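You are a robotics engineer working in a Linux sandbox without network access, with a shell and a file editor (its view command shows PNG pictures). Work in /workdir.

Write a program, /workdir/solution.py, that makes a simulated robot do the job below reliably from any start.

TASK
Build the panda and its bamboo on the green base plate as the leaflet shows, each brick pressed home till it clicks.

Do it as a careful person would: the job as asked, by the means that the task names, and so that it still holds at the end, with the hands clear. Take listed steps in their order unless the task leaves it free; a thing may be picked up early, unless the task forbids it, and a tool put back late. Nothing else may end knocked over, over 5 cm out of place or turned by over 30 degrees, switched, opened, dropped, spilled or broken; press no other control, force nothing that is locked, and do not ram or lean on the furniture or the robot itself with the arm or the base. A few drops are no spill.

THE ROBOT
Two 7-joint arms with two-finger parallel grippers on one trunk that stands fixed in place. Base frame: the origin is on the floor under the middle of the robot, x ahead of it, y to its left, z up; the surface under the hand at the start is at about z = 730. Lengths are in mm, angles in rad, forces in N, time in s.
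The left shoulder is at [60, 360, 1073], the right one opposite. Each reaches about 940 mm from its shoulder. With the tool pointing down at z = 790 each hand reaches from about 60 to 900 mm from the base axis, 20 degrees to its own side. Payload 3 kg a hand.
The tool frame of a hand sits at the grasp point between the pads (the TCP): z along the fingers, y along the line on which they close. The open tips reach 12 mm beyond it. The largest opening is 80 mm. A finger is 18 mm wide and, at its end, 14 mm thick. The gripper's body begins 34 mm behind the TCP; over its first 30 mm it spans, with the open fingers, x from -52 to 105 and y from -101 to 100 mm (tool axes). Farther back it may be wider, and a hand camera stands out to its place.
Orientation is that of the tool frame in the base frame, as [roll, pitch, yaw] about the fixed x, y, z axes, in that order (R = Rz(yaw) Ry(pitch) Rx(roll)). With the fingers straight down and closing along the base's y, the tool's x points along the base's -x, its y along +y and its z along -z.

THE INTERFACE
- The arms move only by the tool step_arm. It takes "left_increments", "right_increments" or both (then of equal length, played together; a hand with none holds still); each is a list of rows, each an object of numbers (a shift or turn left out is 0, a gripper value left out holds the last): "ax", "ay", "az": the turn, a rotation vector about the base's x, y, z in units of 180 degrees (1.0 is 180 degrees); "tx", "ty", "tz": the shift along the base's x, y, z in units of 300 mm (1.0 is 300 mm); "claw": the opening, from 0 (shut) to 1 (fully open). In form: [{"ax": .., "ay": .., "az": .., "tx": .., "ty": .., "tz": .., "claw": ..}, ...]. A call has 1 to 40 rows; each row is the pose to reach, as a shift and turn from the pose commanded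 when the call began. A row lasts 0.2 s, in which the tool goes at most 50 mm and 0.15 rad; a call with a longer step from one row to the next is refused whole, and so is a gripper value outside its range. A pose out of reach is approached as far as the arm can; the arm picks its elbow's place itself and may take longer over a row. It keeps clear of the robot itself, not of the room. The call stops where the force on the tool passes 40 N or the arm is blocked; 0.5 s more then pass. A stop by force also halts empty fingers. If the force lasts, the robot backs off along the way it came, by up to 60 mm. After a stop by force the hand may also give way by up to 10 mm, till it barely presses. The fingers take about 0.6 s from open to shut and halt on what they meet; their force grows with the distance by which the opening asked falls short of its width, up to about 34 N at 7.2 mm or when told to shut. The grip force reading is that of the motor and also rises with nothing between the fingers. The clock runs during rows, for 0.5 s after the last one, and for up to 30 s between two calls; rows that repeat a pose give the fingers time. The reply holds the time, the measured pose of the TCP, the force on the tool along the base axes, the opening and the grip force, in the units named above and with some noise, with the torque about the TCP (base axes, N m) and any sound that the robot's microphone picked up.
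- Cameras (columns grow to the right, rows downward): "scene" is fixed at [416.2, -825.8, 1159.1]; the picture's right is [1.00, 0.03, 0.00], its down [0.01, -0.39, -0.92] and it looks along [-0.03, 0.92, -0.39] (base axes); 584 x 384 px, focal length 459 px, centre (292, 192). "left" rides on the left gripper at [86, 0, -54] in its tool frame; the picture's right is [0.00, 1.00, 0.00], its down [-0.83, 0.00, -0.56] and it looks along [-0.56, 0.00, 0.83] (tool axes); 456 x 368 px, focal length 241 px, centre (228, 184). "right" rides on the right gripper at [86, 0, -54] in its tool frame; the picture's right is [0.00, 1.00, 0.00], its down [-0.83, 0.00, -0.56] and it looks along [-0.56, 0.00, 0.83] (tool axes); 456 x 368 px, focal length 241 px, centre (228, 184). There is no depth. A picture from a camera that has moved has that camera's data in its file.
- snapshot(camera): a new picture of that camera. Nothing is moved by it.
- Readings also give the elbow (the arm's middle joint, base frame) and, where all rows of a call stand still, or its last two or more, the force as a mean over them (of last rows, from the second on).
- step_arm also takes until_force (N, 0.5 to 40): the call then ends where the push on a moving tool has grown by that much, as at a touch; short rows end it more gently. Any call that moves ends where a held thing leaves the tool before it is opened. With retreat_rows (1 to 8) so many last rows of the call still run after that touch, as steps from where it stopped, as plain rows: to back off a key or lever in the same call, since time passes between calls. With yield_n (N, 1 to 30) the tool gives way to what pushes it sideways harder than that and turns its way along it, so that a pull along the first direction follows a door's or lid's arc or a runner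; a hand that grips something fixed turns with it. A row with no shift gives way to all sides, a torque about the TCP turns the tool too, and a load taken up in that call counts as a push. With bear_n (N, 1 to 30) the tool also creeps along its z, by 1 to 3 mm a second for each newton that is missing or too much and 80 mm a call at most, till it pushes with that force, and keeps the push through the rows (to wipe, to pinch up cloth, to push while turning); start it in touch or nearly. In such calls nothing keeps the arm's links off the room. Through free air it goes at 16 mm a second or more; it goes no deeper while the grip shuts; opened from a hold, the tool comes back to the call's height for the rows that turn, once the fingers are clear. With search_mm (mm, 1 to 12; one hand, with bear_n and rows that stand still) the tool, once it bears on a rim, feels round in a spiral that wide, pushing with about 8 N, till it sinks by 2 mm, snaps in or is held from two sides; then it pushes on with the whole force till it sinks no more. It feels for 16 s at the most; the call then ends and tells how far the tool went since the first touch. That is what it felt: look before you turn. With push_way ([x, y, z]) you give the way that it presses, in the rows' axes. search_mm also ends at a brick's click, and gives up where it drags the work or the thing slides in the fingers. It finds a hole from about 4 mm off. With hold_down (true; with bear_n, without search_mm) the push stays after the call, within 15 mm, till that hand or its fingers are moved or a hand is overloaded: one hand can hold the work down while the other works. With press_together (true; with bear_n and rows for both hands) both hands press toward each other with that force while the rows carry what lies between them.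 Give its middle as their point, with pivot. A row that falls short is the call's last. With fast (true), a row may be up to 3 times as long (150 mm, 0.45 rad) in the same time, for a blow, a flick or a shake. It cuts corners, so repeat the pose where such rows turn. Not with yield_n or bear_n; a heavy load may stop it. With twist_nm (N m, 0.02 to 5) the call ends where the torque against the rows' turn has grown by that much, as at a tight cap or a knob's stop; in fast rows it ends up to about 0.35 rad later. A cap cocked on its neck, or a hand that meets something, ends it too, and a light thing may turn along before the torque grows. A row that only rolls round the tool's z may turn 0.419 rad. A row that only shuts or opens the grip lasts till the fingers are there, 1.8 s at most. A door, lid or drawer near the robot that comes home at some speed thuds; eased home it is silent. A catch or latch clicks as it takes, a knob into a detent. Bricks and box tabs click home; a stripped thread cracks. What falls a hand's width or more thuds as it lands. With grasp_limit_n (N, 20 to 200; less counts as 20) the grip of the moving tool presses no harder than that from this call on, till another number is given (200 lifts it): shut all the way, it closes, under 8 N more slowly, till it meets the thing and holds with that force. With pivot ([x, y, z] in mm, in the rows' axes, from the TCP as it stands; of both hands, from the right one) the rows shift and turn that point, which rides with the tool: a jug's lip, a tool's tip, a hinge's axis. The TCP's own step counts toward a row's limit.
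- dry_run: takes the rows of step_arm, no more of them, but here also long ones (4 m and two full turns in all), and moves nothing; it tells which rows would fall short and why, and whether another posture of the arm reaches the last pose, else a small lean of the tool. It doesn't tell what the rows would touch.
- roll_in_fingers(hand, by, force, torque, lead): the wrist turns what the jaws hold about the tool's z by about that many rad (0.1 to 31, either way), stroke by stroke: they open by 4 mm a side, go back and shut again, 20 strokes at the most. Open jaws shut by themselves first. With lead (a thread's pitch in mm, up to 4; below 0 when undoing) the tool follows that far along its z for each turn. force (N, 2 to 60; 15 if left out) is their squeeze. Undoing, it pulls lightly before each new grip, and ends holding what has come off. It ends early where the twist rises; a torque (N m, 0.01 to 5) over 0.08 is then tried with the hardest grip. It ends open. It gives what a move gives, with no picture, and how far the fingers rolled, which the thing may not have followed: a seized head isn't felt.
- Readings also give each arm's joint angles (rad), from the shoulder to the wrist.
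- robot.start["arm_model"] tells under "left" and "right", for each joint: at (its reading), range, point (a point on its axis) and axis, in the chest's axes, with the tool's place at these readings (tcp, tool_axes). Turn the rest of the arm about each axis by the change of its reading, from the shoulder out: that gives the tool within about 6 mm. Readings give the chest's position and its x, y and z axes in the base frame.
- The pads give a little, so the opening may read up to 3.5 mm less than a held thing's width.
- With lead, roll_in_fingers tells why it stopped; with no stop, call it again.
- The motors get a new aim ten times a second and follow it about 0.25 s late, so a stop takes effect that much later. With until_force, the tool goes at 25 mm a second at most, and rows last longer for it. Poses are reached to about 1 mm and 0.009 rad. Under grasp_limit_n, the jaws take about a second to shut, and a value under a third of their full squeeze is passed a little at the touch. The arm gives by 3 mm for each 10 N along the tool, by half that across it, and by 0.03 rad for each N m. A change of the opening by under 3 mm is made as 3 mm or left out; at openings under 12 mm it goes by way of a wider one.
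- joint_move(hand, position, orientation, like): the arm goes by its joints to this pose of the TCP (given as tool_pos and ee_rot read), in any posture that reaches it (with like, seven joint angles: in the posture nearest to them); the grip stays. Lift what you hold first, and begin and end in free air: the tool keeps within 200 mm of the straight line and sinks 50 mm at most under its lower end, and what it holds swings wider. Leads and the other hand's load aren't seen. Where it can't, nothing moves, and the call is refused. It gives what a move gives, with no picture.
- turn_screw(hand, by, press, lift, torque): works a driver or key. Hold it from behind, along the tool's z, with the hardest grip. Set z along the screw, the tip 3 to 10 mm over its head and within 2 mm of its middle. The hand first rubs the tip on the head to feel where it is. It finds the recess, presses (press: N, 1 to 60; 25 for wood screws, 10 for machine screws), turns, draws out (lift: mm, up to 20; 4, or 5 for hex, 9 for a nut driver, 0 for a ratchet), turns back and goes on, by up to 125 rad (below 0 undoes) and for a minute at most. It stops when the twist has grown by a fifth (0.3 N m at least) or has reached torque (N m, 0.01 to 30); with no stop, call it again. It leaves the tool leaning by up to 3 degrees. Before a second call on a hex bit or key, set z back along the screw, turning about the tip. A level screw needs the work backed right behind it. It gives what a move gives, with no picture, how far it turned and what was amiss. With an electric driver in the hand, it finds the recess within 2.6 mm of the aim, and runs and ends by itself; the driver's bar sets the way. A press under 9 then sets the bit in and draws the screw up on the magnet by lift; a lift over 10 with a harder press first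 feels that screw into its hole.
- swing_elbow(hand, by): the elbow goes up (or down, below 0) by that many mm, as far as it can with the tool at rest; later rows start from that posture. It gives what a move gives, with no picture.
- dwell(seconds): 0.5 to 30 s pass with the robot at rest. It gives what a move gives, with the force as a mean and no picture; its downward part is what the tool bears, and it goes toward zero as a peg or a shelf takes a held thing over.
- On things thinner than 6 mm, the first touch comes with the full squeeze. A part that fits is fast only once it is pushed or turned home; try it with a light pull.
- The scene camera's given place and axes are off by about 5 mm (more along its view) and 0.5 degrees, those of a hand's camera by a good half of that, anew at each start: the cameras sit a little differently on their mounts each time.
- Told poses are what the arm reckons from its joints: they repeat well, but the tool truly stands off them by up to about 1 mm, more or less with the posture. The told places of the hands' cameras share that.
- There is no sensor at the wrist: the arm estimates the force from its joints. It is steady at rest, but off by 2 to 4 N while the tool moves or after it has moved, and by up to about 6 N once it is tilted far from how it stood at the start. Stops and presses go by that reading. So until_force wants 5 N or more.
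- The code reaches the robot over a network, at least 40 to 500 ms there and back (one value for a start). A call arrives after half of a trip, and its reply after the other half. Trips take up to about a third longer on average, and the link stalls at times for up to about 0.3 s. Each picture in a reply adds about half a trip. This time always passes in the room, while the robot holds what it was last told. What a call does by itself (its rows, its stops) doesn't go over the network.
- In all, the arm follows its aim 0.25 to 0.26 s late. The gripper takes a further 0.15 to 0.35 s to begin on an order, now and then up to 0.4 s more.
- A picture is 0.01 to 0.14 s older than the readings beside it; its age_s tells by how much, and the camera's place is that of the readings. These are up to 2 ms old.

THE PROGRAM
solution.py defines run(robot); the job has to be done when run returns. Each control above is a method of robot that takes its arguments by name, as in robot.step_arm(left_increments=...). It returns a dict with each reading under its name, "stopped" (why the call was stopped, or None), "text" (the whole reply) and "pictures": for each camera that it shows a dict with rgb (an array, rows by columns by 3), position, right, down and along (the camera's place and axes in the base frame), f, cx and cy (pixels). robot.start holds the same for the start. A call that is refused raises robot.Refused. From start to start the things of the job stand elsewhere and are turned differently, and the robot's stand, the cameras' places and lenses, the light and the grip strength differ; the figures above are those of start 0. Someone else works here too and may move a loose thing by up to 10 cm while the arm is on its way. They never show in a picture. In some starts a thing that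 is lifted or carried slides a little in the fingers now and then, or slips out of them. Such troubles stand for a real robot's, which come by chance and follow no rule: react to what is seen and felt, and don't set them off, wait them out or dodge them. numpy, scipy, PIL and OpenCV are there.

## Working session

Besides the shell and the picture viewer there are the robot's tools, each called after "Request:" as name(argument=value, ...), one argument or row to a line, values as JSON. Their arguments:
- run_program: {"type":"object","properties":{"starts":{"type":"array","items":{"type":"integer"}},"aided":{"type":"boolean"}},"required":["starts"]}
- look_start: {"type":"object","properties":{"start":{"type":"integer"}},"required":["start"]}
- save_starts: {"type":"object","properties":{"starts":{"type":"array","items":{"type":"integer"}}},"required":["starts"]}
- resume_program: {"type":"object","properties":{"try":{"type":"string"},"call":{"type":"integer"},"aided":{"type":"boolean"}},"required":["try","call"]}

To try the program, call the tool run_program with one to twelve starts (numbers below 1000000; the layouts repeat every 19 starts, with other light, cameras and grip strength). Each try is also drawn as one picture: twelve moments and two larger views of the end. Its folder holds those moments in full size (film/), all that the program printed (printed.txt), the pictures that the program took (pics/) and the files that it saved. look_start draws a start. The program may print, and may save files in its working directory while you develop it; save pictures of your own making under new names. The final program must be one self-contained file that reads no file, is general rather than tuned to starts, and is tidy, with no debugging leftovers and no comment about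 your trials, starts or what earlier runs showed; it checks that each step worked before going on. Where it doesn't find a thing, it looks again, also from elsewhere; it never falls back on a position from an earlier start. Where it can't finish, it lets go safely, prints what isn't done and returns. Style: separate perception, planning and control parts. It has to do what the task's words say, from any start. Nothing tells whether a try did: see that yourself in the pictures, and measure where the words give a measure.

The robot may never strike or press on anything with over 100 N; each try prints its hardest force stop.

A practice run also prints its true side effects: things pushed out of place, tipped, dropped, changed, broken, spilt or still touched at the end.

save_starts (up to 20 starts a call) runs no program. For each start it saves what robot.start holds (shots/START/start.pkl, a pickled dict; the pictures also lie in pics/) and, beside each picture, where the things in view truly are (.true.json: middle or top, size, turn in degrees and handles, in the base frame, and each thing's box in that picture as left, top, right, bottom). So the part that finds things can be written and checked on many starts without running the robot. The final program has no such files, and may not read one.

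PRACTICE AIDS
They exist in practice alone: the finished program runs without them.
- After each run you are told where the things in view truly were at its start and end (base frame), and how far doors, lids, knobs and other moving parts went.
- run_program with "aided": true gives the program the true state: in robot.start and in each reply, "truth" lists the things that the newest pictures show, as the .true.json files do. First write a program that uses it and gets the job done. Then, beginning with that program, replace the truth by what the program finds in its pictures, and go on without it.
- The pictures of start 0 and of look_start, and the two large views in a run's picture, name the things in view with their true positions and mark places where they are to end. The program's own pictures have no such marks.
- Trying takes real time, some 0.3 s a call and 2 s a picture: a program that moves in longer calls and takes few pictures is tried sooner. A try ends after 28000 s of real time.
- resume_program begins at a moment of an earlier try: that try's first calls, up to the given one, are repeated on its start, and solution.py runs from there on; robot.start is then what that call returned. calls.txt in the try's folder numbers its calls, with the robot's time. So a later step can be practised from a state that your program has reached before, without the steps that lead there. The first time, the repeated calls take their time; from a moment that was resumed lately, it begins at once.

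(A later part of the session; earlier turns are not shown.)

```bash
    """The turns after which a brick of this kind looks the same."""
    return [flat_pose(0, 0, 0, yaw) for yaw in np.arange(0, 2 * np.pi - 0.1, symmetry(kind))]


def travel_cost(arm, first, last):
    return efforts(np.array([unwound(arm, first), unwound(arm, last)]))[0] / 40


def direct_moves(scene, seat, brick, arms):
    """Ways to take a brick so that the same hand can seat it, the best first, each with the hand's pose at the seat."""
    if is_aslant(brick.pose):
        return
    options = []
    target = scene.plate @ seat_pose(seat)
    for grip, arm, alike in product(seat_grips(scene, seat), arms, turned_alike(seat.kind)):
        pick, place = brick.pose @ alike @ grip.tool, target @ grip.tool
        cost = grip.cost + strain(arm, pick) + strain(arm, place)
        if cost < np.inf:
            cost += travel_cost(arm, arm.tool, pick) + travel_cost(arm, pick, place)
            options.append((cost, Move(arm, brick, pick, grip.width, grip.width + 2 * PICK_GAP), place))
    room = Room(scene, without=brick)
    for _, move, place in sorted(options, key=lambda option: option[0]):
        if room.admits(move.pick, move.width, move.opening):
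            yield move, place


def loose_moves(scene, brick, arms):
    """Ways to take a brick at all, the best first: also leaning, off its middle or askew."""
    kind, options = brick.kind, []
    thin = kind.height < BRICK_HEIGHT
    upright = flat_pose(*brick.pose[:3, 3], yaw_of(brick.pose))
    tilt = difference(brick.pose, upright)
    frames = [(1 - share, nudged(upright, share * tilt)) for share in ((1, 0.6, 0.2) if is_aslant(brick.pose) else (1,))]
    leans = np.radians((0, 12, -12, 24) if thin else (0, 12, -12, 24, 34))
    offsets = (0, 6, -6) if kind.length == 2 else (0, 12, -12)
    twists = np.radians([(0, 0), (10, 0), (-10, 0), (0, 20), (0, -20)])
    for quarter, lean, offset, (roll, skew) in product(range(4), leans, offsets, twists):
        grip = make_grip(kind, quarter, lean, offset, roll, skew)
        if grip is None:
            continue
        opening = grip.width + 2 * PICK_GAP + round(FINGER_WIDTH * abs(np.sin(skew)) + 12 * abs(np.sin(roll)))
        for (misfit, frame), arm in product(frames, arms):
            pick = frame @ grip.tool
            cost = grip.cost + 0.5 * misfit + strain(arm, pick)
            if cost < np.inf and opening <= FULL_OPENING:
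                options.append((cost + travel_cost(arm, arm.tool, pick), Move(arm, brick, pick, grip.width, opening)))
    room, queue = Room(scene, without=brick), []
    for order, (cost, move) in enumerate(sorted(options, key=lambda option: option[0])):
        while queue and queue[0][0] <= cost:
            yield heappop(queue)[2]
        lift = max(0, 0.9 - room.headroom(apply(move.pick, finger_points(move.width, move.opening)), 0.8))
        move = move._replace(pick=raised(move.pick, lift))
        bite = pad_bite(move)
        if bite > (2.0 if thin else 6.0) and room.admits(move.pick, move.width, move.opening):
            heappush(queue, (cost + max(0, (5 if thin else 10) - bite) * 0.5, order, move))
    while queue:
        yield heappop(queue)[2]


def pad_bite(move):
    """How far the higher of the two fingertips reaches down the brick's side."""
    tips = apply(inverse(move.brick.pose) @ move.pick, [(0, side * move.width / 2, TIP_REACH) for side in (1, -1)])
    return move.brick.kind.height - tips[:, 2].max()


def resting_spots(scene, seat, kind, arm, held, arms):
    """Free places on the mat where this hand can put the brick down for a better grip, the best first."""
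    table, room, options = scene.table, Room(scene), []
    here = arm.tool @ held
    size = np.linalg.norm(half_size(kind))
    body = box_surface((*-half_size(kind), 0), (*half_size(kind), 0), 8)
    middle = np.mean([other.shoulder[:2] for other in arms], 0) + (390, 0)
    for place in table.places[::6, ::6].reshape(-1, 2):
        if table.within_mat(place) > size + 20:
            options.append((np.linalg.norm(place - middle) + 0.6 * np.linalg.norm(place - here[:2, 3]), place))
    for spare in (32, 20):
        for _, place in sorted(options, key=lambda option: option[0]):
            if room.headroom(apply(flat_pose(*place, scene.level, yaw_of(here)), body * (0, 0, 0)), size + spare) < -1:
                continue
            for change in (0, 0.5, -0.5, 1.0, -1.0, 1.5, -1.5):
                spot = flat_pose(*place, scene.level, yaw_of(here) + change)
                tool = spot @ inverse(held)
                if strain(arm, tool) < 1 and room.headroom(apply(tool, HAND_BODY), 4) > 4:
                    laid = LooseBrick([Sighting(kind, spot, 1.0)])
                    if kind != seat.kind or next(direct_moves(scene, seat, laid, arms), None):
                        yield spot
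                        break


def neighbour_side(scene, seat):
    """The way from the bricks that stand flush with the seat, in the base frame, and how high they rise over it."""
    block, away, rise = seat_block(seat), np.zeros(3), 0.0
    for other in map(seat_block, scene.seats):
        apart = np.array([block.x - other.x, block.y - other.y])
        gaps = np.abs(apart) - np.array([block.columns + other.columns, block.rows + other.rows]) * PITCH / 2
        if other.z + other.height > block.z + 1 and gaps.max() < 1:
            away[:2] += np.sign(apart) * (gaps > -1)
            rise = max(rise, other.z + other.height + STUD_HEIGHT - block.z)
    return scene.plate[:3, :3] @ np.clip(away, -1, 1), rise
EOF
sed -i 's/^from functools import cached_property, lru_cache/from functools import cached_property, lru_cache\nfrom heapq import heappop, heappush/' src/a_model.py
cat > src/m_arm.py <<'EOF'
# ======================================================================================
# Control: one arm with its camera
# ======================================================================================

class Setback(Exception):
    """A step didn't work; the job can go on after a new look."""


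class Arm:
    """Moves one hand to absolute poses and takes its pictures."""

    def __init__(self, robot, side):
        self.robot, self.side = robot, side
        self.sign = 1 if side == "left" else -1
        self.shoulder = np.array(robot.start["arm_model"][side]["point"][0]) + robot.start["chest position"]
        self.read(robot.start)
        self.aim = self.tool                # the pose commanded last
        told = robot.start["pictures"][side]
        axes = Rotation.from_matrix(np.stack([told["right"], told["down"], told["along"]], 1)).as_matrix()
        self.mount = inverse(self.tool) @ pose(told["position"], axes)
        self.tint = None                    # of the mat, in this camera
        self.kind = self.held = None        # the brick in the fingers, and its pose in the tool frame
        self.parked = False

    def read(self, reply):
        def reading(name):
            return np.array(reply[f"{self.side}_{name}"], float)
        self.tool = pose(reading("tool_pos"), Rotation.from_euler("xyz", reading("ee_rot")).as_matrix())
        self.force = reading("wrist_force")
        self.opening = float(reading("gripper_width"))
        self.stopped = bool(reply.get("stopped"))
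        self.clicked = "click" in str(reply.get("heard", ""))

    def rows(self, poses, opening=None):
        steps = [difference(target, self.aim) / ([300.0] * 3 + [np.pi] * 3) for target in poses]
        claw = {} if opening is None else {"claw": float(np.clip(opening / FULL_OPENING, 0, 1))}
        return {f"{self.side}_increments": [dict(zip(("tx", "ty", "tz", "ax", "ay", "az"), map(float, step)), **claw)
                                            for step in steps]}

    def play(self, poses, opening=None, **options):
        """One call through these poses. Tells whether it ran to its end."""
        self.read(self.robot.step_arm(**self.rows(poses, opening), **options))
        self.aim = self.tool if self.stopped else poses[-1]
        self.parked = False
        return not self.stopped

    def follow(self, path, opening=None):
        """Goes through the poses in free air."""
        while path:
            count = next((i for i, p in enumerate(path[:40]) if np.linalg.norm(difference(p, self.aim)[3:]) > 2.8), 40)
            if not self.play(path[:count], opening):
                raise Setback(f"the {self.side} hand was stopped on its way")
            path = path[count:]
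        miss = difference(self.tool, self.aim)
        if np.linalg.norm(miss[:3]) > 1.5 or np.linalg.norm(miss[3:]) > 0.015:
            self.aim = self.tool
        if np.linalg.norm(miss[:3]) > 5 or np.linalg.norm(miss[3:]) > 0.05:
            raise Setback(f"the {self.side} hand fell short of its aim")

    def line_to(self, *targets):
        states = np.array([unwound(self, tool) for tool in (self.aim, *targets)])
        return [row for index in range(len(targets)) for row in rows_along(states[index:index + 2])]

    def route_to(self, goal, room):
        load = finger_points(0, FULL_OPENING)
        if self.kind:
            load = np.r_[load, apply(self.held, box_surface((*-half_size(self.kind), 0), (*half_size(self.kind), 0), 12))]
        return plan_route(self, room, self.aim, goal, load)

    def reaches(self, *goals):
        """Whether the arm can go to these poses in turn, each time coming from above."""
        path, last = [], self.aim
        for goal in goals:
            ends = np.array([unwound(self, last), unwound(self, raised(goal, 50))])
            states = np.linspace(*ends, int(abs(ends[1, 6] - ends[0, 6]) / 0.8) + 3)[1:]
            outward = states[:-1, :2] - self.shoulder[:2]
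            states[:-1, :2] += outward * np.maximum(330 / np.linalg.norm(outward, axis=1, keepdims=True) - 1, 0)
            path += [*map(wound, states), goal]
            last = goal
        try:
            return "fall short" not in self.robot.dry_run(**self.rows(path))["text"]
        except self.robot.Refused:
            return False

    def feel_down(self, target, step, force, opening=None):
        """Goes to the pose in steps of so many mm. Tells whether it met something on the way."""
        change = difference(target, self.aim)
        count = int(max(np.linalg.norm(change[:3]) / step, np.linalg.norm(change[3:]) / 0.05)) + 1
        return not self.play([nudged(self.aim, change * i / count) for i in range(1, count + 1)], opening, until_force=force)

    def trim_to(self, target):
        """A small move, measured from where the hand is rather than from where it was told to be."""
        self.aim = self.tool
        self.play(self.line_to(target))

    def set_fingers(self, opening):
        self.play([self.aim], opening)

    def look(self):
        view = View(self.robot.snapshot(camera=self.side)["pictures"][self.side], self.tool, self.mount)
        for hull in finger_hulls(self.opening):
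            view.hidden |= view.outline(apply(self.tool, hull), grow=3)
        return view

    def camera_over(self, point, distance, yaw, lean=0.0):
        """The hand's pose in which its camera looks at the point from that far."""
        rotation = hand_rotation(yaw, lean)
        return pose(point - rotation @ apply(self.mount, (0, 0, distance)), rotation)
EOF
cat > src/n_builder.py <<'EOF'
# ======================================================================================
# Control: the job
# ======================================================================================

SURVEY_HEIGHT = 1030.0
SURVEY_LEAN = np.radians(20)
LOOK_HEIGHT = 45.0          # of the hand over its grip, for the close look
PRESS_FORCES = (16, 22, 28)


class Builder:
    def __init__(self, robot):
        self.arms = [Arm(robot, "right"), Arm(robot, "left")]
        self.scene = Scene()

    # ---- Moving about ------------------------------------------------------------------

    def room(self):
        return Room(self.scene) if self.scene.table and self.scene.plate is not None else None

    def go(self, arm, goal, opening=None):
        self.make_way_for(arm)
        arm.follow(arm.route_to(goal, self.room()), opening)

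    def park(self, arm):
        if not arm.parked:
            arm.follow(arm.route_to(pose((380, arm.sign * 500, SURVEY_HEIGHT), hand_rotation(0)), self.room()))
            arm.parked = True

    def make_way_for(self, arm):
        for other in self.arms:
            if other is not arm:
                self.park(other)

    def can_reach(self, arm, *goals):
        self.make_way_for(arm)
        return arm.reaches(*goals)

    # ---- Getting to know the scene -----------------------------------------------------

    def survey(self, arm, shift=0.0):
        """Views of this arm's half of the table."""
        views = []
        for x, y in ((390, 400), (660, 400), (660, 130), (390, 130)):
            self.go(arm, pose((x + shift, arm.sign * (y + shift), SURVEY_HEIGHT), hand_rotation(0, SURVEY_LEAN)), FULL_OPENING)
            views.append(arm.look())
        arm.tint = arm.tint or mat_tint(views)
        return [(view, colour_maps(view, arm.tint)) for view in views]

    def explore(self):
        scene = self.scene
        for shift in (0, -50, 50):
            looks = {arm: self.survey(arm, shift) for arm in self.arms}
            every = [look for own in looks.values() for look in own]
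            if scene.find_plate(every):
                break
        else:
            raise Setback("the base plate isn't to be seen")
        scene.table = TableMap(every, scene.level)
        for arm in reversed(self.arms):
            self.calibrate(arm)
            for view, _ in looks[arm]:
                view.camera = view.tool @ arm.mount
        scene.table = TableMap(every, scene.level)
        scene.take_stock(every)
        scene.table = TableMap(every, scene.level)
        self.choose_front()

    def calibrate(self, arm):
        """Finds how the camera sits on the hand, from views of the base plate and a touch of its studs."""
        scene, model, shots = self.scene, edge_model(build_blocks(())), []
        easy = easy_yaw(arm, scene.plate[:3, 3]) + arm.sign * 0.4
        for turn_, lean, aside in ((-1.1, 0, 45), (0, 0.3, -45), (1.1, 0, 0), (0.4, -0.2, 45), (-0.5, 0, -45), (0, 0, 0)):
            yaw = easy + arm.sign * turn_
            tool = arm.camera_over(scene.plate[:3, 3] + turn((0, 0, yaw))[:, 1] * aside, 185, yaw, lean)
            if len(shots) < 3 and self.room().admits(raised(tool, -25), 0, FULL_OPENING) and self.can_reach(arm, tool):
                self.go(arm, tool)
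                view = arm.look()
                fit = fit_pose(model, [view], slide_to_match(view, model, scene.plate, 20)[1], [8, 8, 8, 0.03, 0.03, 0.03])
                fit = fit_pose(model, [view], fit.pose, [8, 8, 8, 0.03, 0.03, 0.03])
                if fit.support > 0.5:
                    shots.append((view, fit))
                    scene.set_plate(fit.pose)
        if len(shots) < 2:
            raise Setback("the base plate isn't where it was seen")
        studs = PLATE_HEIGHT + STUD_HEIGHT + TIP_REACH
        touches = [pose(scene.plate[:3, 3] + (0, 0, studs), hand_rotation(yaw)) for yaw in unwound(arm, arm.tool)[6] + np.array([0, -0.8, 0.8, -1.6, 1.6])]
        touch = next(tool for tool in touches if self.room().headroom(apply(tool, HAND_BODY), 4) > 4 and self.can_reach(arm, tool))
        self.go(arm, raised(touch, 15), 30)
        if not arm.feel_down(raised(touch, -15), 2, 5):
            raise Setback("the base plate wasn't felt")
        scene.level = arm.tool[2, 3] - studs
        arm.follow(arm.line_to(raised(arm.aim, 40)))
        arm.mount, plate = solve_mount(shots, arm.mount, scene.level)
        scene.set_plate(plate)

    def choose_front(self):
        """The plate has two long sides; its front is the one that leaves the hands more at ease."""
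        scene = self.scene

        def cost(plate):
            trial, total = copy(scene), 0.0
            trial.plate, trial.loose = plate, []
            for index, seat in enumerate(LEAFLET):
                trial.seats = LEAFLET[:index]
                grips = seat_grips(trial, seat)
                costs = [min([8.0] + [grip.cost + strain(arm, plate @ seat_pose(seat) @ grip.tool) for grip in grips])
                         for arm in self.arms]
                total += 5 * min(costs) + min(max(costs), 2)
            return total
        scene.plate = min((scene.plate @ alike for alike in turned_alike(BASE_PLATE)), key=cost)

    def look_round(self, point):
        """Takes stock again near a point, from above."""
        scene, looks = self.scene, []
        arm = min(self.arms, key=lambda arm: np.linalg.norm(arm.shoulder[:2] - point[:2]) + 150 * arm.parked)
        for yaw in easy_yaw(arm, point) + arm.sign * np.array([0.8, -0.4, 2.0, 0.2, -1.2]):
            tool = arm.camera_over(np.r_[point[:2], scene.level], 330, yaw, SURVEY_LEAN)
            if len(looks) < 2 and self.room().admits(raised(tool, -20), 0, FULL_OPENING) and self.can_reach(arm, tool):
                self.go(arm, tool, FULL_OPENING)
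                view = arm.look()
                looks.append((view, colour_maps(view, arm.tint)))
        scene.take_stock(looks)

    # ---- Taking a brick ----------------------------------------------------------------

    def choose_move(self, seat, bricks):
        """The best way to take one of the bricks, and whether it can go straight to its seat."""
        for brick in bricks:
            for move, place in islice(direct_moves(self.scene, seat, brick, self.arms), 6):
                if self.can_reach(move.arm, move.pick, place):
                    return move, True
        for brick in bricks:
            for move in islice(loose_moves(self.scene, brick, self.arms), 30):
                if self.can_reach(move.arm, move.pick):
                    return move, False
        raise Setback(f"no hand gets at the {seat.kind.name}")

    def candidates(self, kind):
        """The loose bricks of a kind, the nearest first; else the one that most looks like it."""
        scene = self.scene
        bricks = [brick for brick in scene.loose if brick.kind == kind]
        if bricks:
            return sorted(bricks, key=lambda brick: np.linalg.norm(brick.pose[:2, 3] - scene.plate[:2, 3]))
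        return sorted((brick for brick in scene.loose if kind in brick.sightings),
                      key=lambda brick: brick.quality - brick.sightings[kind].quality)[:1]

    def approach(self, seat):
        """Brings a hand over a brick for the seat, and makes sure of that brick's kind and pose."""
        scene = self.scene
        for _ in range(8):
            bricks = self.candidates(seat.kind)
            if not bricks:
                scene.take_stock([look for arm in self.arms for look in self.survey(arm)])
                bricks = self.candidates(seat.kind)
            if not bricks:
                raise Setback(f"no {seat.kind.name} is to be seen")
            if bricks[0].kind == seat.kind:
                move, direct = self.choose_move(seat, bricks)
            else:
                move, direct = self.choose_move(seat._replace(kind=bricks[0].kind), bricks)
            arm, old = move.arm, move.brick
            self.go(arm, raised(move.pick, LOOK_HEIGHT), move.opening)
            sighting = identify_loose(arm.look(), scene.table, old)
            scene.loose.remove(old)
            if sighting.quality < 0.45:
                self.look_round(old.pose[:3, 3])
                continue
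            brick = LooseBrick([sighting])
            scene.loose.append(brick)
            change = difference(brick.pose, old.pose)
            if brick.kind == old.kind == seat.kind and np.abs(change[:3]).max() < 12 and np.abs(change[3:]).max() < 0.25:
                moves = (m for m, _ in direct_moves(scene, seat, brick, [arm])) if direct else loose_moves(scene, brick, [arm])
                for new in islice(moves, 12):
                    if np.linalg.norm(difference(new.pick, move.pick)[3:]) < 0.4:
                        return new, direct
        raise Setback(f"no {seat.kind.name} could be made out")

    def pick(self, move):
        arm, scene = move.arm, self.scene
        arm.follow(arm.line_to(raised(move.pick, 26)), move.opening)
        touched = arm.feel_down(move.pick, 5, 7)
        if touched and arm.tool[2, 3] > move.pick[2, 3] + 2:
            raise Setback("a finger met something on its way down")
        arm.set_fingers(0)
        if abs(arm.opening - (move.width - 1)) > 2.5:
            raise Setback("the fingers missed the brick")
        scene.loose.remove(move.brick)
        arm.kind, arm.held = move.brick.kind, squared_in_fingers(move.brick.kind, inverse(arm.tool) @ move.brick.pose)

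    def check_held(self, arm):
        """Looks at the brick in the fingers. Gives the view."""
        view = arm.look()
        fit = locate_held(view, arm.kind, arm.held)
        if arm.opening < PITCH - 4:
            arm.kind = arm.held = None
            raise Setback("the brick slipped out of the fingers")
        arm.held = inverse(arm.tool) @ fit.pose
        return view

    def put_down(self, arm, seat):
        """Lays the held brick on a free part of the mat."""
        scene = self.scene
        arm.follow(arm.line_to(raised(arm.aim, 35)))
        self.check_held(arm)
        spots = islice(resting_spots(scene, seat, arm.kind, arm, arm.held, self.arms), 20)
        spot = next((spot for spot in spots if self.can_reach(arm, spot @ inverse(arm.held))), None)
        if spot is None:
            raise Setback("there is no room to put the brick down")
        self.go(arm, raised(spot @ inverse(arm.held), 30))
        self.check_held(arm)
        arm.feel_down(raised(spot @ inverse(arm.held), -4), 3, 5)
        laid = arm.tool @ arm.held
        scene.loose.append(LooseBrick([Sighting(arm.kind, flat_pose(*laid[:2, 3], scene.level, yaw_of(laid)), 1.0)]))
        self.release(arm)

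    def release(self, arm):
        arm.aim = arm.tool
        arm.set_fingers(min(arm.opening + 2 * RELEASE_GAP + 1, FULL_OPENING))
        arm.kind = arm.held = None
        arm.follow(arm.line_to(raised(arm.aim, 25)))

    # ---- Seating a brick ---------------------------------------------------------------

    def seat_target(self, arm, seat):
        """The seat's pose, turned the way in which the held brick suits it best."""
        scene, room = self.scene, Room(self.scene)
        width = round(arm.opening + 0.8)
        options = []
        for alike in turned_alike(seat.kind):
            target = scene.plate @ seat_pose(seat) @ alike
            tool = target @ inverse(arm.held)
            if room.admits(tool, width, width + 2 * RELEASE_GAP):
                camera_side = (inverse(scene.plate) @ tool)[:2, 0]
                options.append((strain(arm, tool) + travel_cost(arm, arm.tool, tool)
                                + max(0, camera_side @ seat_pose(seat)[:2, 3]) / 200, seat_pose(seat) @ alike))
        return [local for cost, local in sorted(options, key=lambda option: option[0]) if cost < np.inf]

    def sight_seat(self, arm):
        """Measures the held brick and the build in one picture. Gives the build's pose as this hand has to take it."""
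        scene = self.scene
        view = self.check_held(arm)
        hidden = view.hidden | view.outline(apply(arm.tool @ arm.held, loose_model(arm.kind).corners()), grow=3)
        fit = locate_build(view, scene.seats, scene.plate, hidden)
        if fit is None:
            raise Setback("the base plate isn't where it was")
        scene.set_plate(fit.pose)
        return fit.pose

    def press_home(self, arm, seat):
        """Tells whether the held brick clicked onto its seat."""
        scene = self.scene
        local = next((local for local in self.seat_target(arm, seat)
                      if self.can_reach(arm, scene.plate @ local @ inverse(arm.held))), None)
        if local is None:
            return False
        away, rise = neighbour_side(scene, seat)
        plate = scene.plate

        def over(height, aside=0.0):
            return pose(away * aside + (0, 0, height)) @ plate @ local @ inverse(arm.held)

        hover = max(22, rise + 8)
        self.go(arm, over(hover, 1.2))
        for attempt in range(4):
            plate = self.sight_seat(arm)
            if not any(np.allclose(local, other) for other in self.seat_target(arm, seat)):
                return False
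            arm.aim = arm.tool
            arm.follow(arm.line_to(over(hover - 3, 1.2)))
            if arm.feel_down(over(9.5, 1.2), 5, 7):
                raise Setback("the brick met something over its seat")
            for height in (7.5, 6.0):
                arm.trim_to(over(height))
            for force in PRESS_FORCES:
                arm.aim = arm.tool
                arm.feel_down(over(-force / 2.5), 1.5, force)
                clicked = arm.clicked
                depth = (inverse(plate @ local) @ arm.tool @ arm.held)[2, 3]
                if clicked:
                    arm.play([arm.tool])
                    return True
                if depth > 3.9:
                    break
            arm.follow(arm.line_to(arm.tool, raised(arm.tool, hover - depth)))
        return False

    def fit_brick(self, seat):
        for _ in range(8):
            arm = None
            try:
                move, direct = self.approach(seat)
                arm = move.arm
                self.pick(move)
                if direct and self.press_home(arm, seat):
                    self.scene.seats += (seat,)
                    self.release(arm)
                    return
                self.put_down(arm, seat)
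            except Setback as setback:
                print(f"step {seat.step}: {setback}")
                self.recover(arm, seat)
        raise Setback(f"the {seat.kind.name} of step {seat.step} couldn't be fitted")

    def recover(self, arm, seat):
        if arm is None:
            return
        arm.aim = arm.tool
        if arm.kind and arm.opening > PITCH - 4:
            self.put_down(arm, seat)
        else:
            arm.kind = arm.held = None
            arm.set_fingers(min(max(arm.opening, 30) + 10, FULL_OPENING))
            arm.follow(arm.line_to(raised(arm.aim, 40)))
            self.look_round(arm.tool[:3, 3])

    def build(self):
        self.explore()
        for seat in LEAFLET:
            self.fit_brick(seat)
        for arm in self.arms:
            self.park(arm)


def run(robot):
    Builder(robot).build()
EOF
cat >> src/i_grips.py <<'EOF'


def squared_in_fingers(kind, held):
    """A brick's pose in the tool frame once the pads have centred it and turned its sides to them."""
    across = held[:3, np.abs(held[1, :2]).argmax()]
    swing = np.cross(across, (0, np.sign(across[1]), 0))
    middle = middle_of(kind, held)
    swing *= np.arcsin(np.linalg.norm(swing)) / max(np.linalg.norm(swing), 1e-9)
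    return pose(middle * (1, 0, 1), turn(swing) @ held[:3, :3]) @ pose((0, 0, -kind.height / 2))
EOF
sed -i 's/^from itertools import product/from itertools import islice, product/; s/^from collections import namedtuple/from collections import namedtuple\nfrom copy import copy/' src/a_model.py
cat > debug.py <<'EOF'


# ---------------- development logging (not part of the final program) ----------------
import pickle, sys, time, zlib
np.set_printoptions(precision=2, suppress=True, linewidth=200)
_K = np.array([1, 1, 1, 1e3, 1e3, 1e3])
_S = dict(t=0, views=[], b=None, calls=0, ctx=None)
_LOG = open('log.txt', 'w')
def log(*a):
    print('%6.1f' % _S['t'], *a, file=_LOG); _LOG.flush()
def _wrap(owner, name, after):
    f = owner[name] if isinstance(owner, dict) else getattr(owner, name)
    def g(*a, **k):
        r = f(*a, **k); after(r, *a, **k); return r
    owner.__setitem__(name, g) if isinstance(owner, dict) else setattr(owner, name, g)
def _read(r, arm, reply):
    _S['t'] = reply['time']
    if reply.get('heard'): log('   HEARD', reply['heard'])
    if reply.get('stopped') and 'as much as was asked' not in reply['stopped']: log('   STOP', reply['stopped'][:200])
_wrap(Arm, 'read', _read)
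def _look(v, arm):
    sc = _S['b'].scene
    v.n = len(_S['views']); _S['views'].append(v.n)
    with open('views.pkl', 'ab') as f:
        pickle.dump(dict(n=v.n, png=cv2.imencode('.png', v.rgb)[1], f=v.focal, cx=v.centre[0] + .5, cy=v.centre[1] + .5, tool=v.tool, mount=arm.mount, opening=arm.opening, side=arm.side,
            by=sys._getframe(2).f_code.co_name, kind=arm.kind and arm.kind.name, held=arm.held, plate=sc.plate, seats=len(sc.seats), level=sc.level, tint=arm.tint, t=_S['t']), f)
_wrap(Arm, 'look', _look)
_wrap(Arm, 'reaches', lambda r, arm, *g: r or log('   unreachable', arm.side, [(x[:3, 3], round(np.degrees(unwound(arm, x)[6] - easy_yaw(arm, x[:3, 3]))), round(180 - np.degrees(tilt_of(x))), round(strain(arm, x), 1)) for x in g]))
def _feel(r, arm, target, step, force, opening=None):
    log('   feel', force, 'touch' if r else 'free', 'left', (arm.tool - target)[:3, 3], 'F', arm.force, 'w', arm.opening, *_rel(arm))
def _rel(arm):
    if arm.kind and _S['ctx'] is not None:
        d = inverse(_S['fit'] @ seat_pose(_S['ctx'])) @ arm.tool @ arm.held
        if np.abs(d[:3, 3]).max() < 50:
            R = _S['fit'] @ seat_pose(_S['ctx']); R = flat_pose(0, 0, 0, yaw_of(arm.tool))[:3, :3].T @ R[:3, :3]
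            return 'rel', R @ d[:3, 3], np.r_[(R @ d[:3, 2])[:2], wrapped(yaw_of(d), np.pi / 2)] * 1e3
    return ()
_wrap(Arm, 'feel_down', _feel)
_wrap(Arm, 'trim_to', lambda r, arm, t: log('   trim', *_rel(arm)))
_wrap(Arm, 'set_fingers', lambda r, arm, o: log('   fingers', o, arm.opening))
G = globals()
_wrap(G, 'identify_loose', lambda s, v, t, b: log(' #%d identify' % v.n, b.kind.name, '->', s.kind.name if s.kind != b.kind else '', '%.2f' % s.quality, s.pose[:3, 3], difference(s.pose, b.pose) * _K))
_wrap(G, 'locate_held', lambda f, v, k, h: log(' #%d held' % v.n, '%.2f' % f.support, difference(inverse(v.tool) @ f.pose, h) * _K))
def _build(f, v, seats, plate, *a, **k):
    if f: _S['fit'] = f.pose
    log(' #%d build' % v.n, f and '%.2f' % f.support, f and difference(f.pose, plate) * _K)
_wrap(G, 'locate_build', _build)
_wrap(G, 'solve_mount', lambda r, shots, m, l: log('mount', [round(f.support, 2) for _, f in shots], difference(inverse(m) @ r[0], np.eye(4)) * _K, r[1][:3, 3], np.degrees(yaw_of(r[1]))))
_wrap(Scene, 'take_stock', lambda r, sc, looks: log('stock', len(sc.loose), 'of', 19 - len(sc.seats), *['\n        %s %s q%.2f t%d' % (b.kind.name, b.pose[:3, 3].round(), b.quality, np.degrees(tilt_of(b.pose))) for b in sc.loose]))
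_wrap(Builder, 'choose_move', lambda r, b, seat, bricks: log(' move', r[0].arm.side, r[0].brick.kind.name, 'direct' if r[1] else 'RELOCATE', r[0].pick[:3, 3], 'w', r[0].width, 'lean', round(180 - np.degrees(tilt_of(r[0].pick)))))
_wrap(Builder, 'explore', lambda r, b: pickle.dump(b.scene.table.__dict__ | {'places': None, '_widened': {}}, open('table.pkl', 'wb')))
_fit_brick = Builder.fit_brick
def _fb(self, seat):
    _S['ctx'] = seat; _S['fit'] = self.scene.plate; log('== seat', LEAFLET.index(seat), seat.kind.name, 'cpu %.0f' % time.process_time()); _fit_brick(self, seat)
Builder.fit_brick = _fb
_init = Setback.__init__
Setback.__init__ = lambda self, m: (log('SETBACK', m), _init(self, m))[1]
_binit = Builder.__init__
def _bi(self, robot): _S['b'] = self; _binit(self, robot)
Builder.__init__ = _bi
EOF
cat > mk.sh <<'EOF'
#!/bin/bash
# mk.sh [final]: builds solution.py from src
cd /workdir
python3 - "$1" <<'PY'
import glob,sys
s='\n\n\n'.join(open(f).read().strip('\n') for f in sorted(glob.glob('src/[a-y]_*.py')))+'\n'
if sys.argv[1]!='final': s+=open('debug.py').read()
if sys.argv[1] not in ('','final'): s+=open(sys.argv[1]).read()
open('solution.py','w').write(s)
PY
mkdir -p /tmp/imp && cd /tmp/imp && python3 -c "import runpy; runpy.run_path('/workdir/solution.py')" && python3 -m pyflakes /workdir/solution.py 2>/dev/null | head
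EOF
chmod +x mk.sh; ./mk.sh
cat > t.py <<'EOF'
from dev import *
class R: pass
d='runs/007_start0'
r=R(); r.start=pickle.load(open('shots/0/start.pkl','rb'))
B=Builder(r); S=B.scene
P,T=pickle.load(open(d+'/pics.pkl','rb')); looks=[]
for side in ('left','right'):
    V=[make_view(p,grow=3) for p in P if p['side']==side and p['tag']=='survey']
    ref=mat_tint(V); looks+=[(v,colour_maps(v,ref)) for v in V]
S.find_plate(looks); S.table=TableMap(looks,S.level); S.take_stock(looks); S.table=TableMap(looks,S.level)
t=time.time(); B.choose_front(); print(time.time()-t,np.degrees(yaw_of(S.plate)))
for seat in LEAFLET:
    t=time.time(); gs=seat_grips(S,seat); bricks=B.candidates(seat.kind); b=bricks[0]
    m=next(direct_moves(S,seat,b,B.arms),None); t1=time.time()-t
    if m is None: m=next(loose_moves(S,b,B.arms),None),None
    print(seat.kind.name,len(gs),m[1] is not None,m[0] and (m[0].arm.side,m[0].pick[:3,3],m[0].width,round(180-np.degrees(tilt_of(m[0].pick))),round(pad_bite(m[0]),1)),'%.2f %.2f'%(t1,time.time()-t),neighbour_side(S,seat))
    if m[0]:
        t=time.time(); rt=m[0].arm.route_to(raised(m[0].pick,45),Room(S)); print('    route',len(rt),[round(x[2,3]) for x in rt],'%.2f'%(time.time()-t))
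    S.loose.remove(b); S.seats+=(seat,)
EOF
python3 t.py
```

```text
2.3577585220336914 80.40051132189568
white 2x2 brick 48 True ('right', array([ 393.31, -335.19,  755.43]), np.float64(32.0), 0, np.float64(11.7)) 0.28 0.28 (array([0., 0., 0.]), 0.0)
    route 11 [1056, 1020, 985, 950, 914, 879, 844, 808, 800, 800, 800] 0.03
black 2x4 brick 24 True ('left', array([629.93,  -7.82, 755.34]), np.float64(64.0), 0, np.float64(11.7)) 0.10 0.10 (array([-0.17, -0.99,  0.  ]), 23.4)
    route 15 [963, 929, 896, 862, 828, 800, 800, 800, 800, 800, 800, 800, 800, 800, 800] 0.03
black 2x4 brick 24 True ('left', array([336.21,  53.44, 755.38]), np.float64(64.0), 0, np.float64(11.7)) 0.11 0.11 (array([0.17, 0.99, 0.  ]), 23.4)
    route 8 [964, 933, 901, 870, 839, 807, 800, 800] 0.01
white 2x4 brick 48 False ('left', array([610.  , 465.73, 761.22]), np.float64(32.0), 9, np.float64(9.8)) 0.05 0.40 (array([0., 0., 0.]), 0.0)
    route 11 [963, 928, 893, 858, 823, 806, 806, 806, 806, 806, 806] 0.02
white 2x2 plate 6 False ('left', array([651.77, 284.03, 749.38]), np.float64(32.0), 10, np.float64(5.5)) 0.01 0.35 (array([ 0.99, -0.17,  0.  ]), 23.4)
    route 7 [963, 930, 896, 863, 829, 797, 794] 0.01
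white 2x2 plate 6 False ('left', array([520.77, 480.94, 752.18]), np.float64(32.0), 7, np.float64(5.2)) 0.01 0.42 (array([ 0.99, -0.17,  0.  ]), 23.4)
    route 15 [964, 932, 900, 868, 836, 805, 797, 797, 797, 797, 797, 797, 797, 797, 797] 0.02
black 2x6 brick 24 False ('left', array([ 430.24, -172.96,  755.66]), np.float64(32.0), 0, np.float64(11.7)) 0.12 0.21 (array([0., 0., 0.]), 0.0)
    route 14 [963, 928, 893, 858, 823, 801, 806, 806, 806, 806, 801, 801, 801, 801] 0.04
white 2x6 brick 24 True ('left', array([ 358.16, -230.69,  755.49]), np.float64(32.0), 0, np.float64(11.7)) 0.12 0.12 (array([0., 0., 0.]), 0.0)
    route 14 [962, 926, 889, 853, 817, 800, 800, 800, 800, 800, 800, 800, 800, 800] 0.03
white 2x2 brick 48 True ('left', array([340.02, 543.04, 749.52]), np.float64(32.0), 0, np.float64(-1.1)) 0.32 0.32 (array([0., 0., 0.]), 0.0)
    route 11 [964, 931, 898, 865, 832, 799, 795, 795, 795, 795, 795] 0.02
black 1x2 brick 8 True ('left', array([414.32, 204.05, 755.63]), np.float64(32.0), 0, np.float64(11.7)) 0.10 0.10 (array([-0.17, -0.99,  0.  ]), 23.400000000000006)
    route 8 [967, 940, 914, 887, 874, 855, 819, 801] 0.01
black 1x2 brick 8 True ('left', array([489.63, 415.81, 755.58]), np.float64(32.0), 0, np.float64(11.7)) 0.10 0.10 (array([0.17, 0.99, 0.  ]), 23.400000000000006)
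    route 9 [962, 927, 892, 857, 822, 801, 801, 801, 801] 0.01
white 1x2 brick 8 True ('left', array([ 378.79, -143.82,  755.52]), np.float64(32.0), 0, np.float64(11.7)) 0.11 0.11 (array([-0.17, -0.99,  0.  ]), 23.400000000000006)
    route 19 [963, 928, 894, 860, 825, 805, 837, 863, 864, 864, 864, 864, 859, 833, 814, 816, 812, 801, 801] 0.07
white 1x2 brick 8 True ('right', array([295.84, 390.78, 755.52]), np.float64(32.0), 0, np.float64(11.7)) 0.10 0.10 (array([0.17, 0.99, 0.  ]), 23.400000000000006)
    route 23 [1055, 1017, 980, 942, 905, 868, 864, 864, 864, 864, 864, 856, 821, 816, 815, 801, 801, 801, 801, 801, 801, 801, 801] 0.07
white 2x6 brick 24 False ('right', array([ 614.66, -287.84,  755.59]), np.float64(32.0), 10, np.float64(8.8)) 0.19 0.28 (array([0., 0., 0.]), 0.0)
    route 13 [1063, 1042, 1020, 999, 978, 957, 935, 914, 893, 872, 850, 840, 801] 0.02
black 2x2 brick 48 True ('left', array([ 287.68, -135.35,  755.23]), np.float64(32.0), 0, np.float64(11.7)) 0.42 0.42 (array([0., 0., 0.]), 0.0)
    route 15 [962, 926, 889, 853, 817, 800, 800, 800, 800, 800, 800, 800, 800, 800, 800] 0.05
black 2x2 brick 48 True ('right', array([291.97, 319.69, 755.55]), np.float64(32.0), 0, np.float64(11.7)) 0.41 0.41 (array([0., 0., 0.]), 0.0)
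    route 17 [1056, 1021, 986, 951, 917, 902, 902, 902, 902, 892, 870, 837, 815, 801, 801, 801, 801] 0.06
green 2x2 brick 6 True ('left', array([ 640.93, -167.89,  757.18]), np.float64(32.0), 12, np.float64(9.8)) 0.21 0.21 (array([0., 0., 0.]), 0.0)
    route 14 [964, 931, 899, 903, 903, 903, 893, 870, 872, 873, 856, 823, 807, 802] 0.06
orange 2x2 brick 6 True ('left', array([398.92, 433.57, 757.2 ]), np.float64(32.0), 12, np.float64(9.8)) 0.22 0.22 (array([0., 0., 0.]), 0.0)
    route 8 [963, 929, 896, 862, 828, 802, 802, 802] 0.01
green 2x2 brick 6 True ('left', array([ 518.08, -351.32,  757.32]), np.float64(32.0), 16, np.float64(9.2)) 0.26 0.26 (array([0., 0., 0.]), 0.0)
    route 16 [963, 929, 894, 902, 903, 903, 903, 903, 883, 849, 815, 802, 802, 802, 802, 802] 0.07
```

```bash
cd /workdir; cat mk.sh; wc -l src/*; ls runs | tail -5
```

```text
#!/bin/bash
# mk.sh [final]: builds solution.py from src
cd /workdir
python3 - "$1" <<'PY'
import glob,sys
s='\n\n\n'.join(open(f).read().strip('\n') for f in sorted(glob.glob('src/[a-y]_*.py')))+'\n'
if sys.argv[1]!='final': s+=open('debug.py').read()
if sys.argv[1] not in ('','final'): s+=open(sys.argv[1]).read()
open('solution.py','w').write(s)
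PY
mkdir -p /tmp/imp && cd /tmp/imp && python3 -c "import runpy; runpy.run_path('/workdir/solution.py')" && python3 -m pyflakes /workdir/solution.py 2>/dev/null | head
  158 src/a_model.py
  305 src/b_edges.py
  132 src/c_colour.py
  116 src/d_table.py
  146 src/e_locate.py
  147 src/h_path.py
  154 src/i_grips.py
  108 src/m_arm.py
  326 src/n_builder.py
 1592 total
008_start9
009_start0
010_start0
011_start0
012_start0
```

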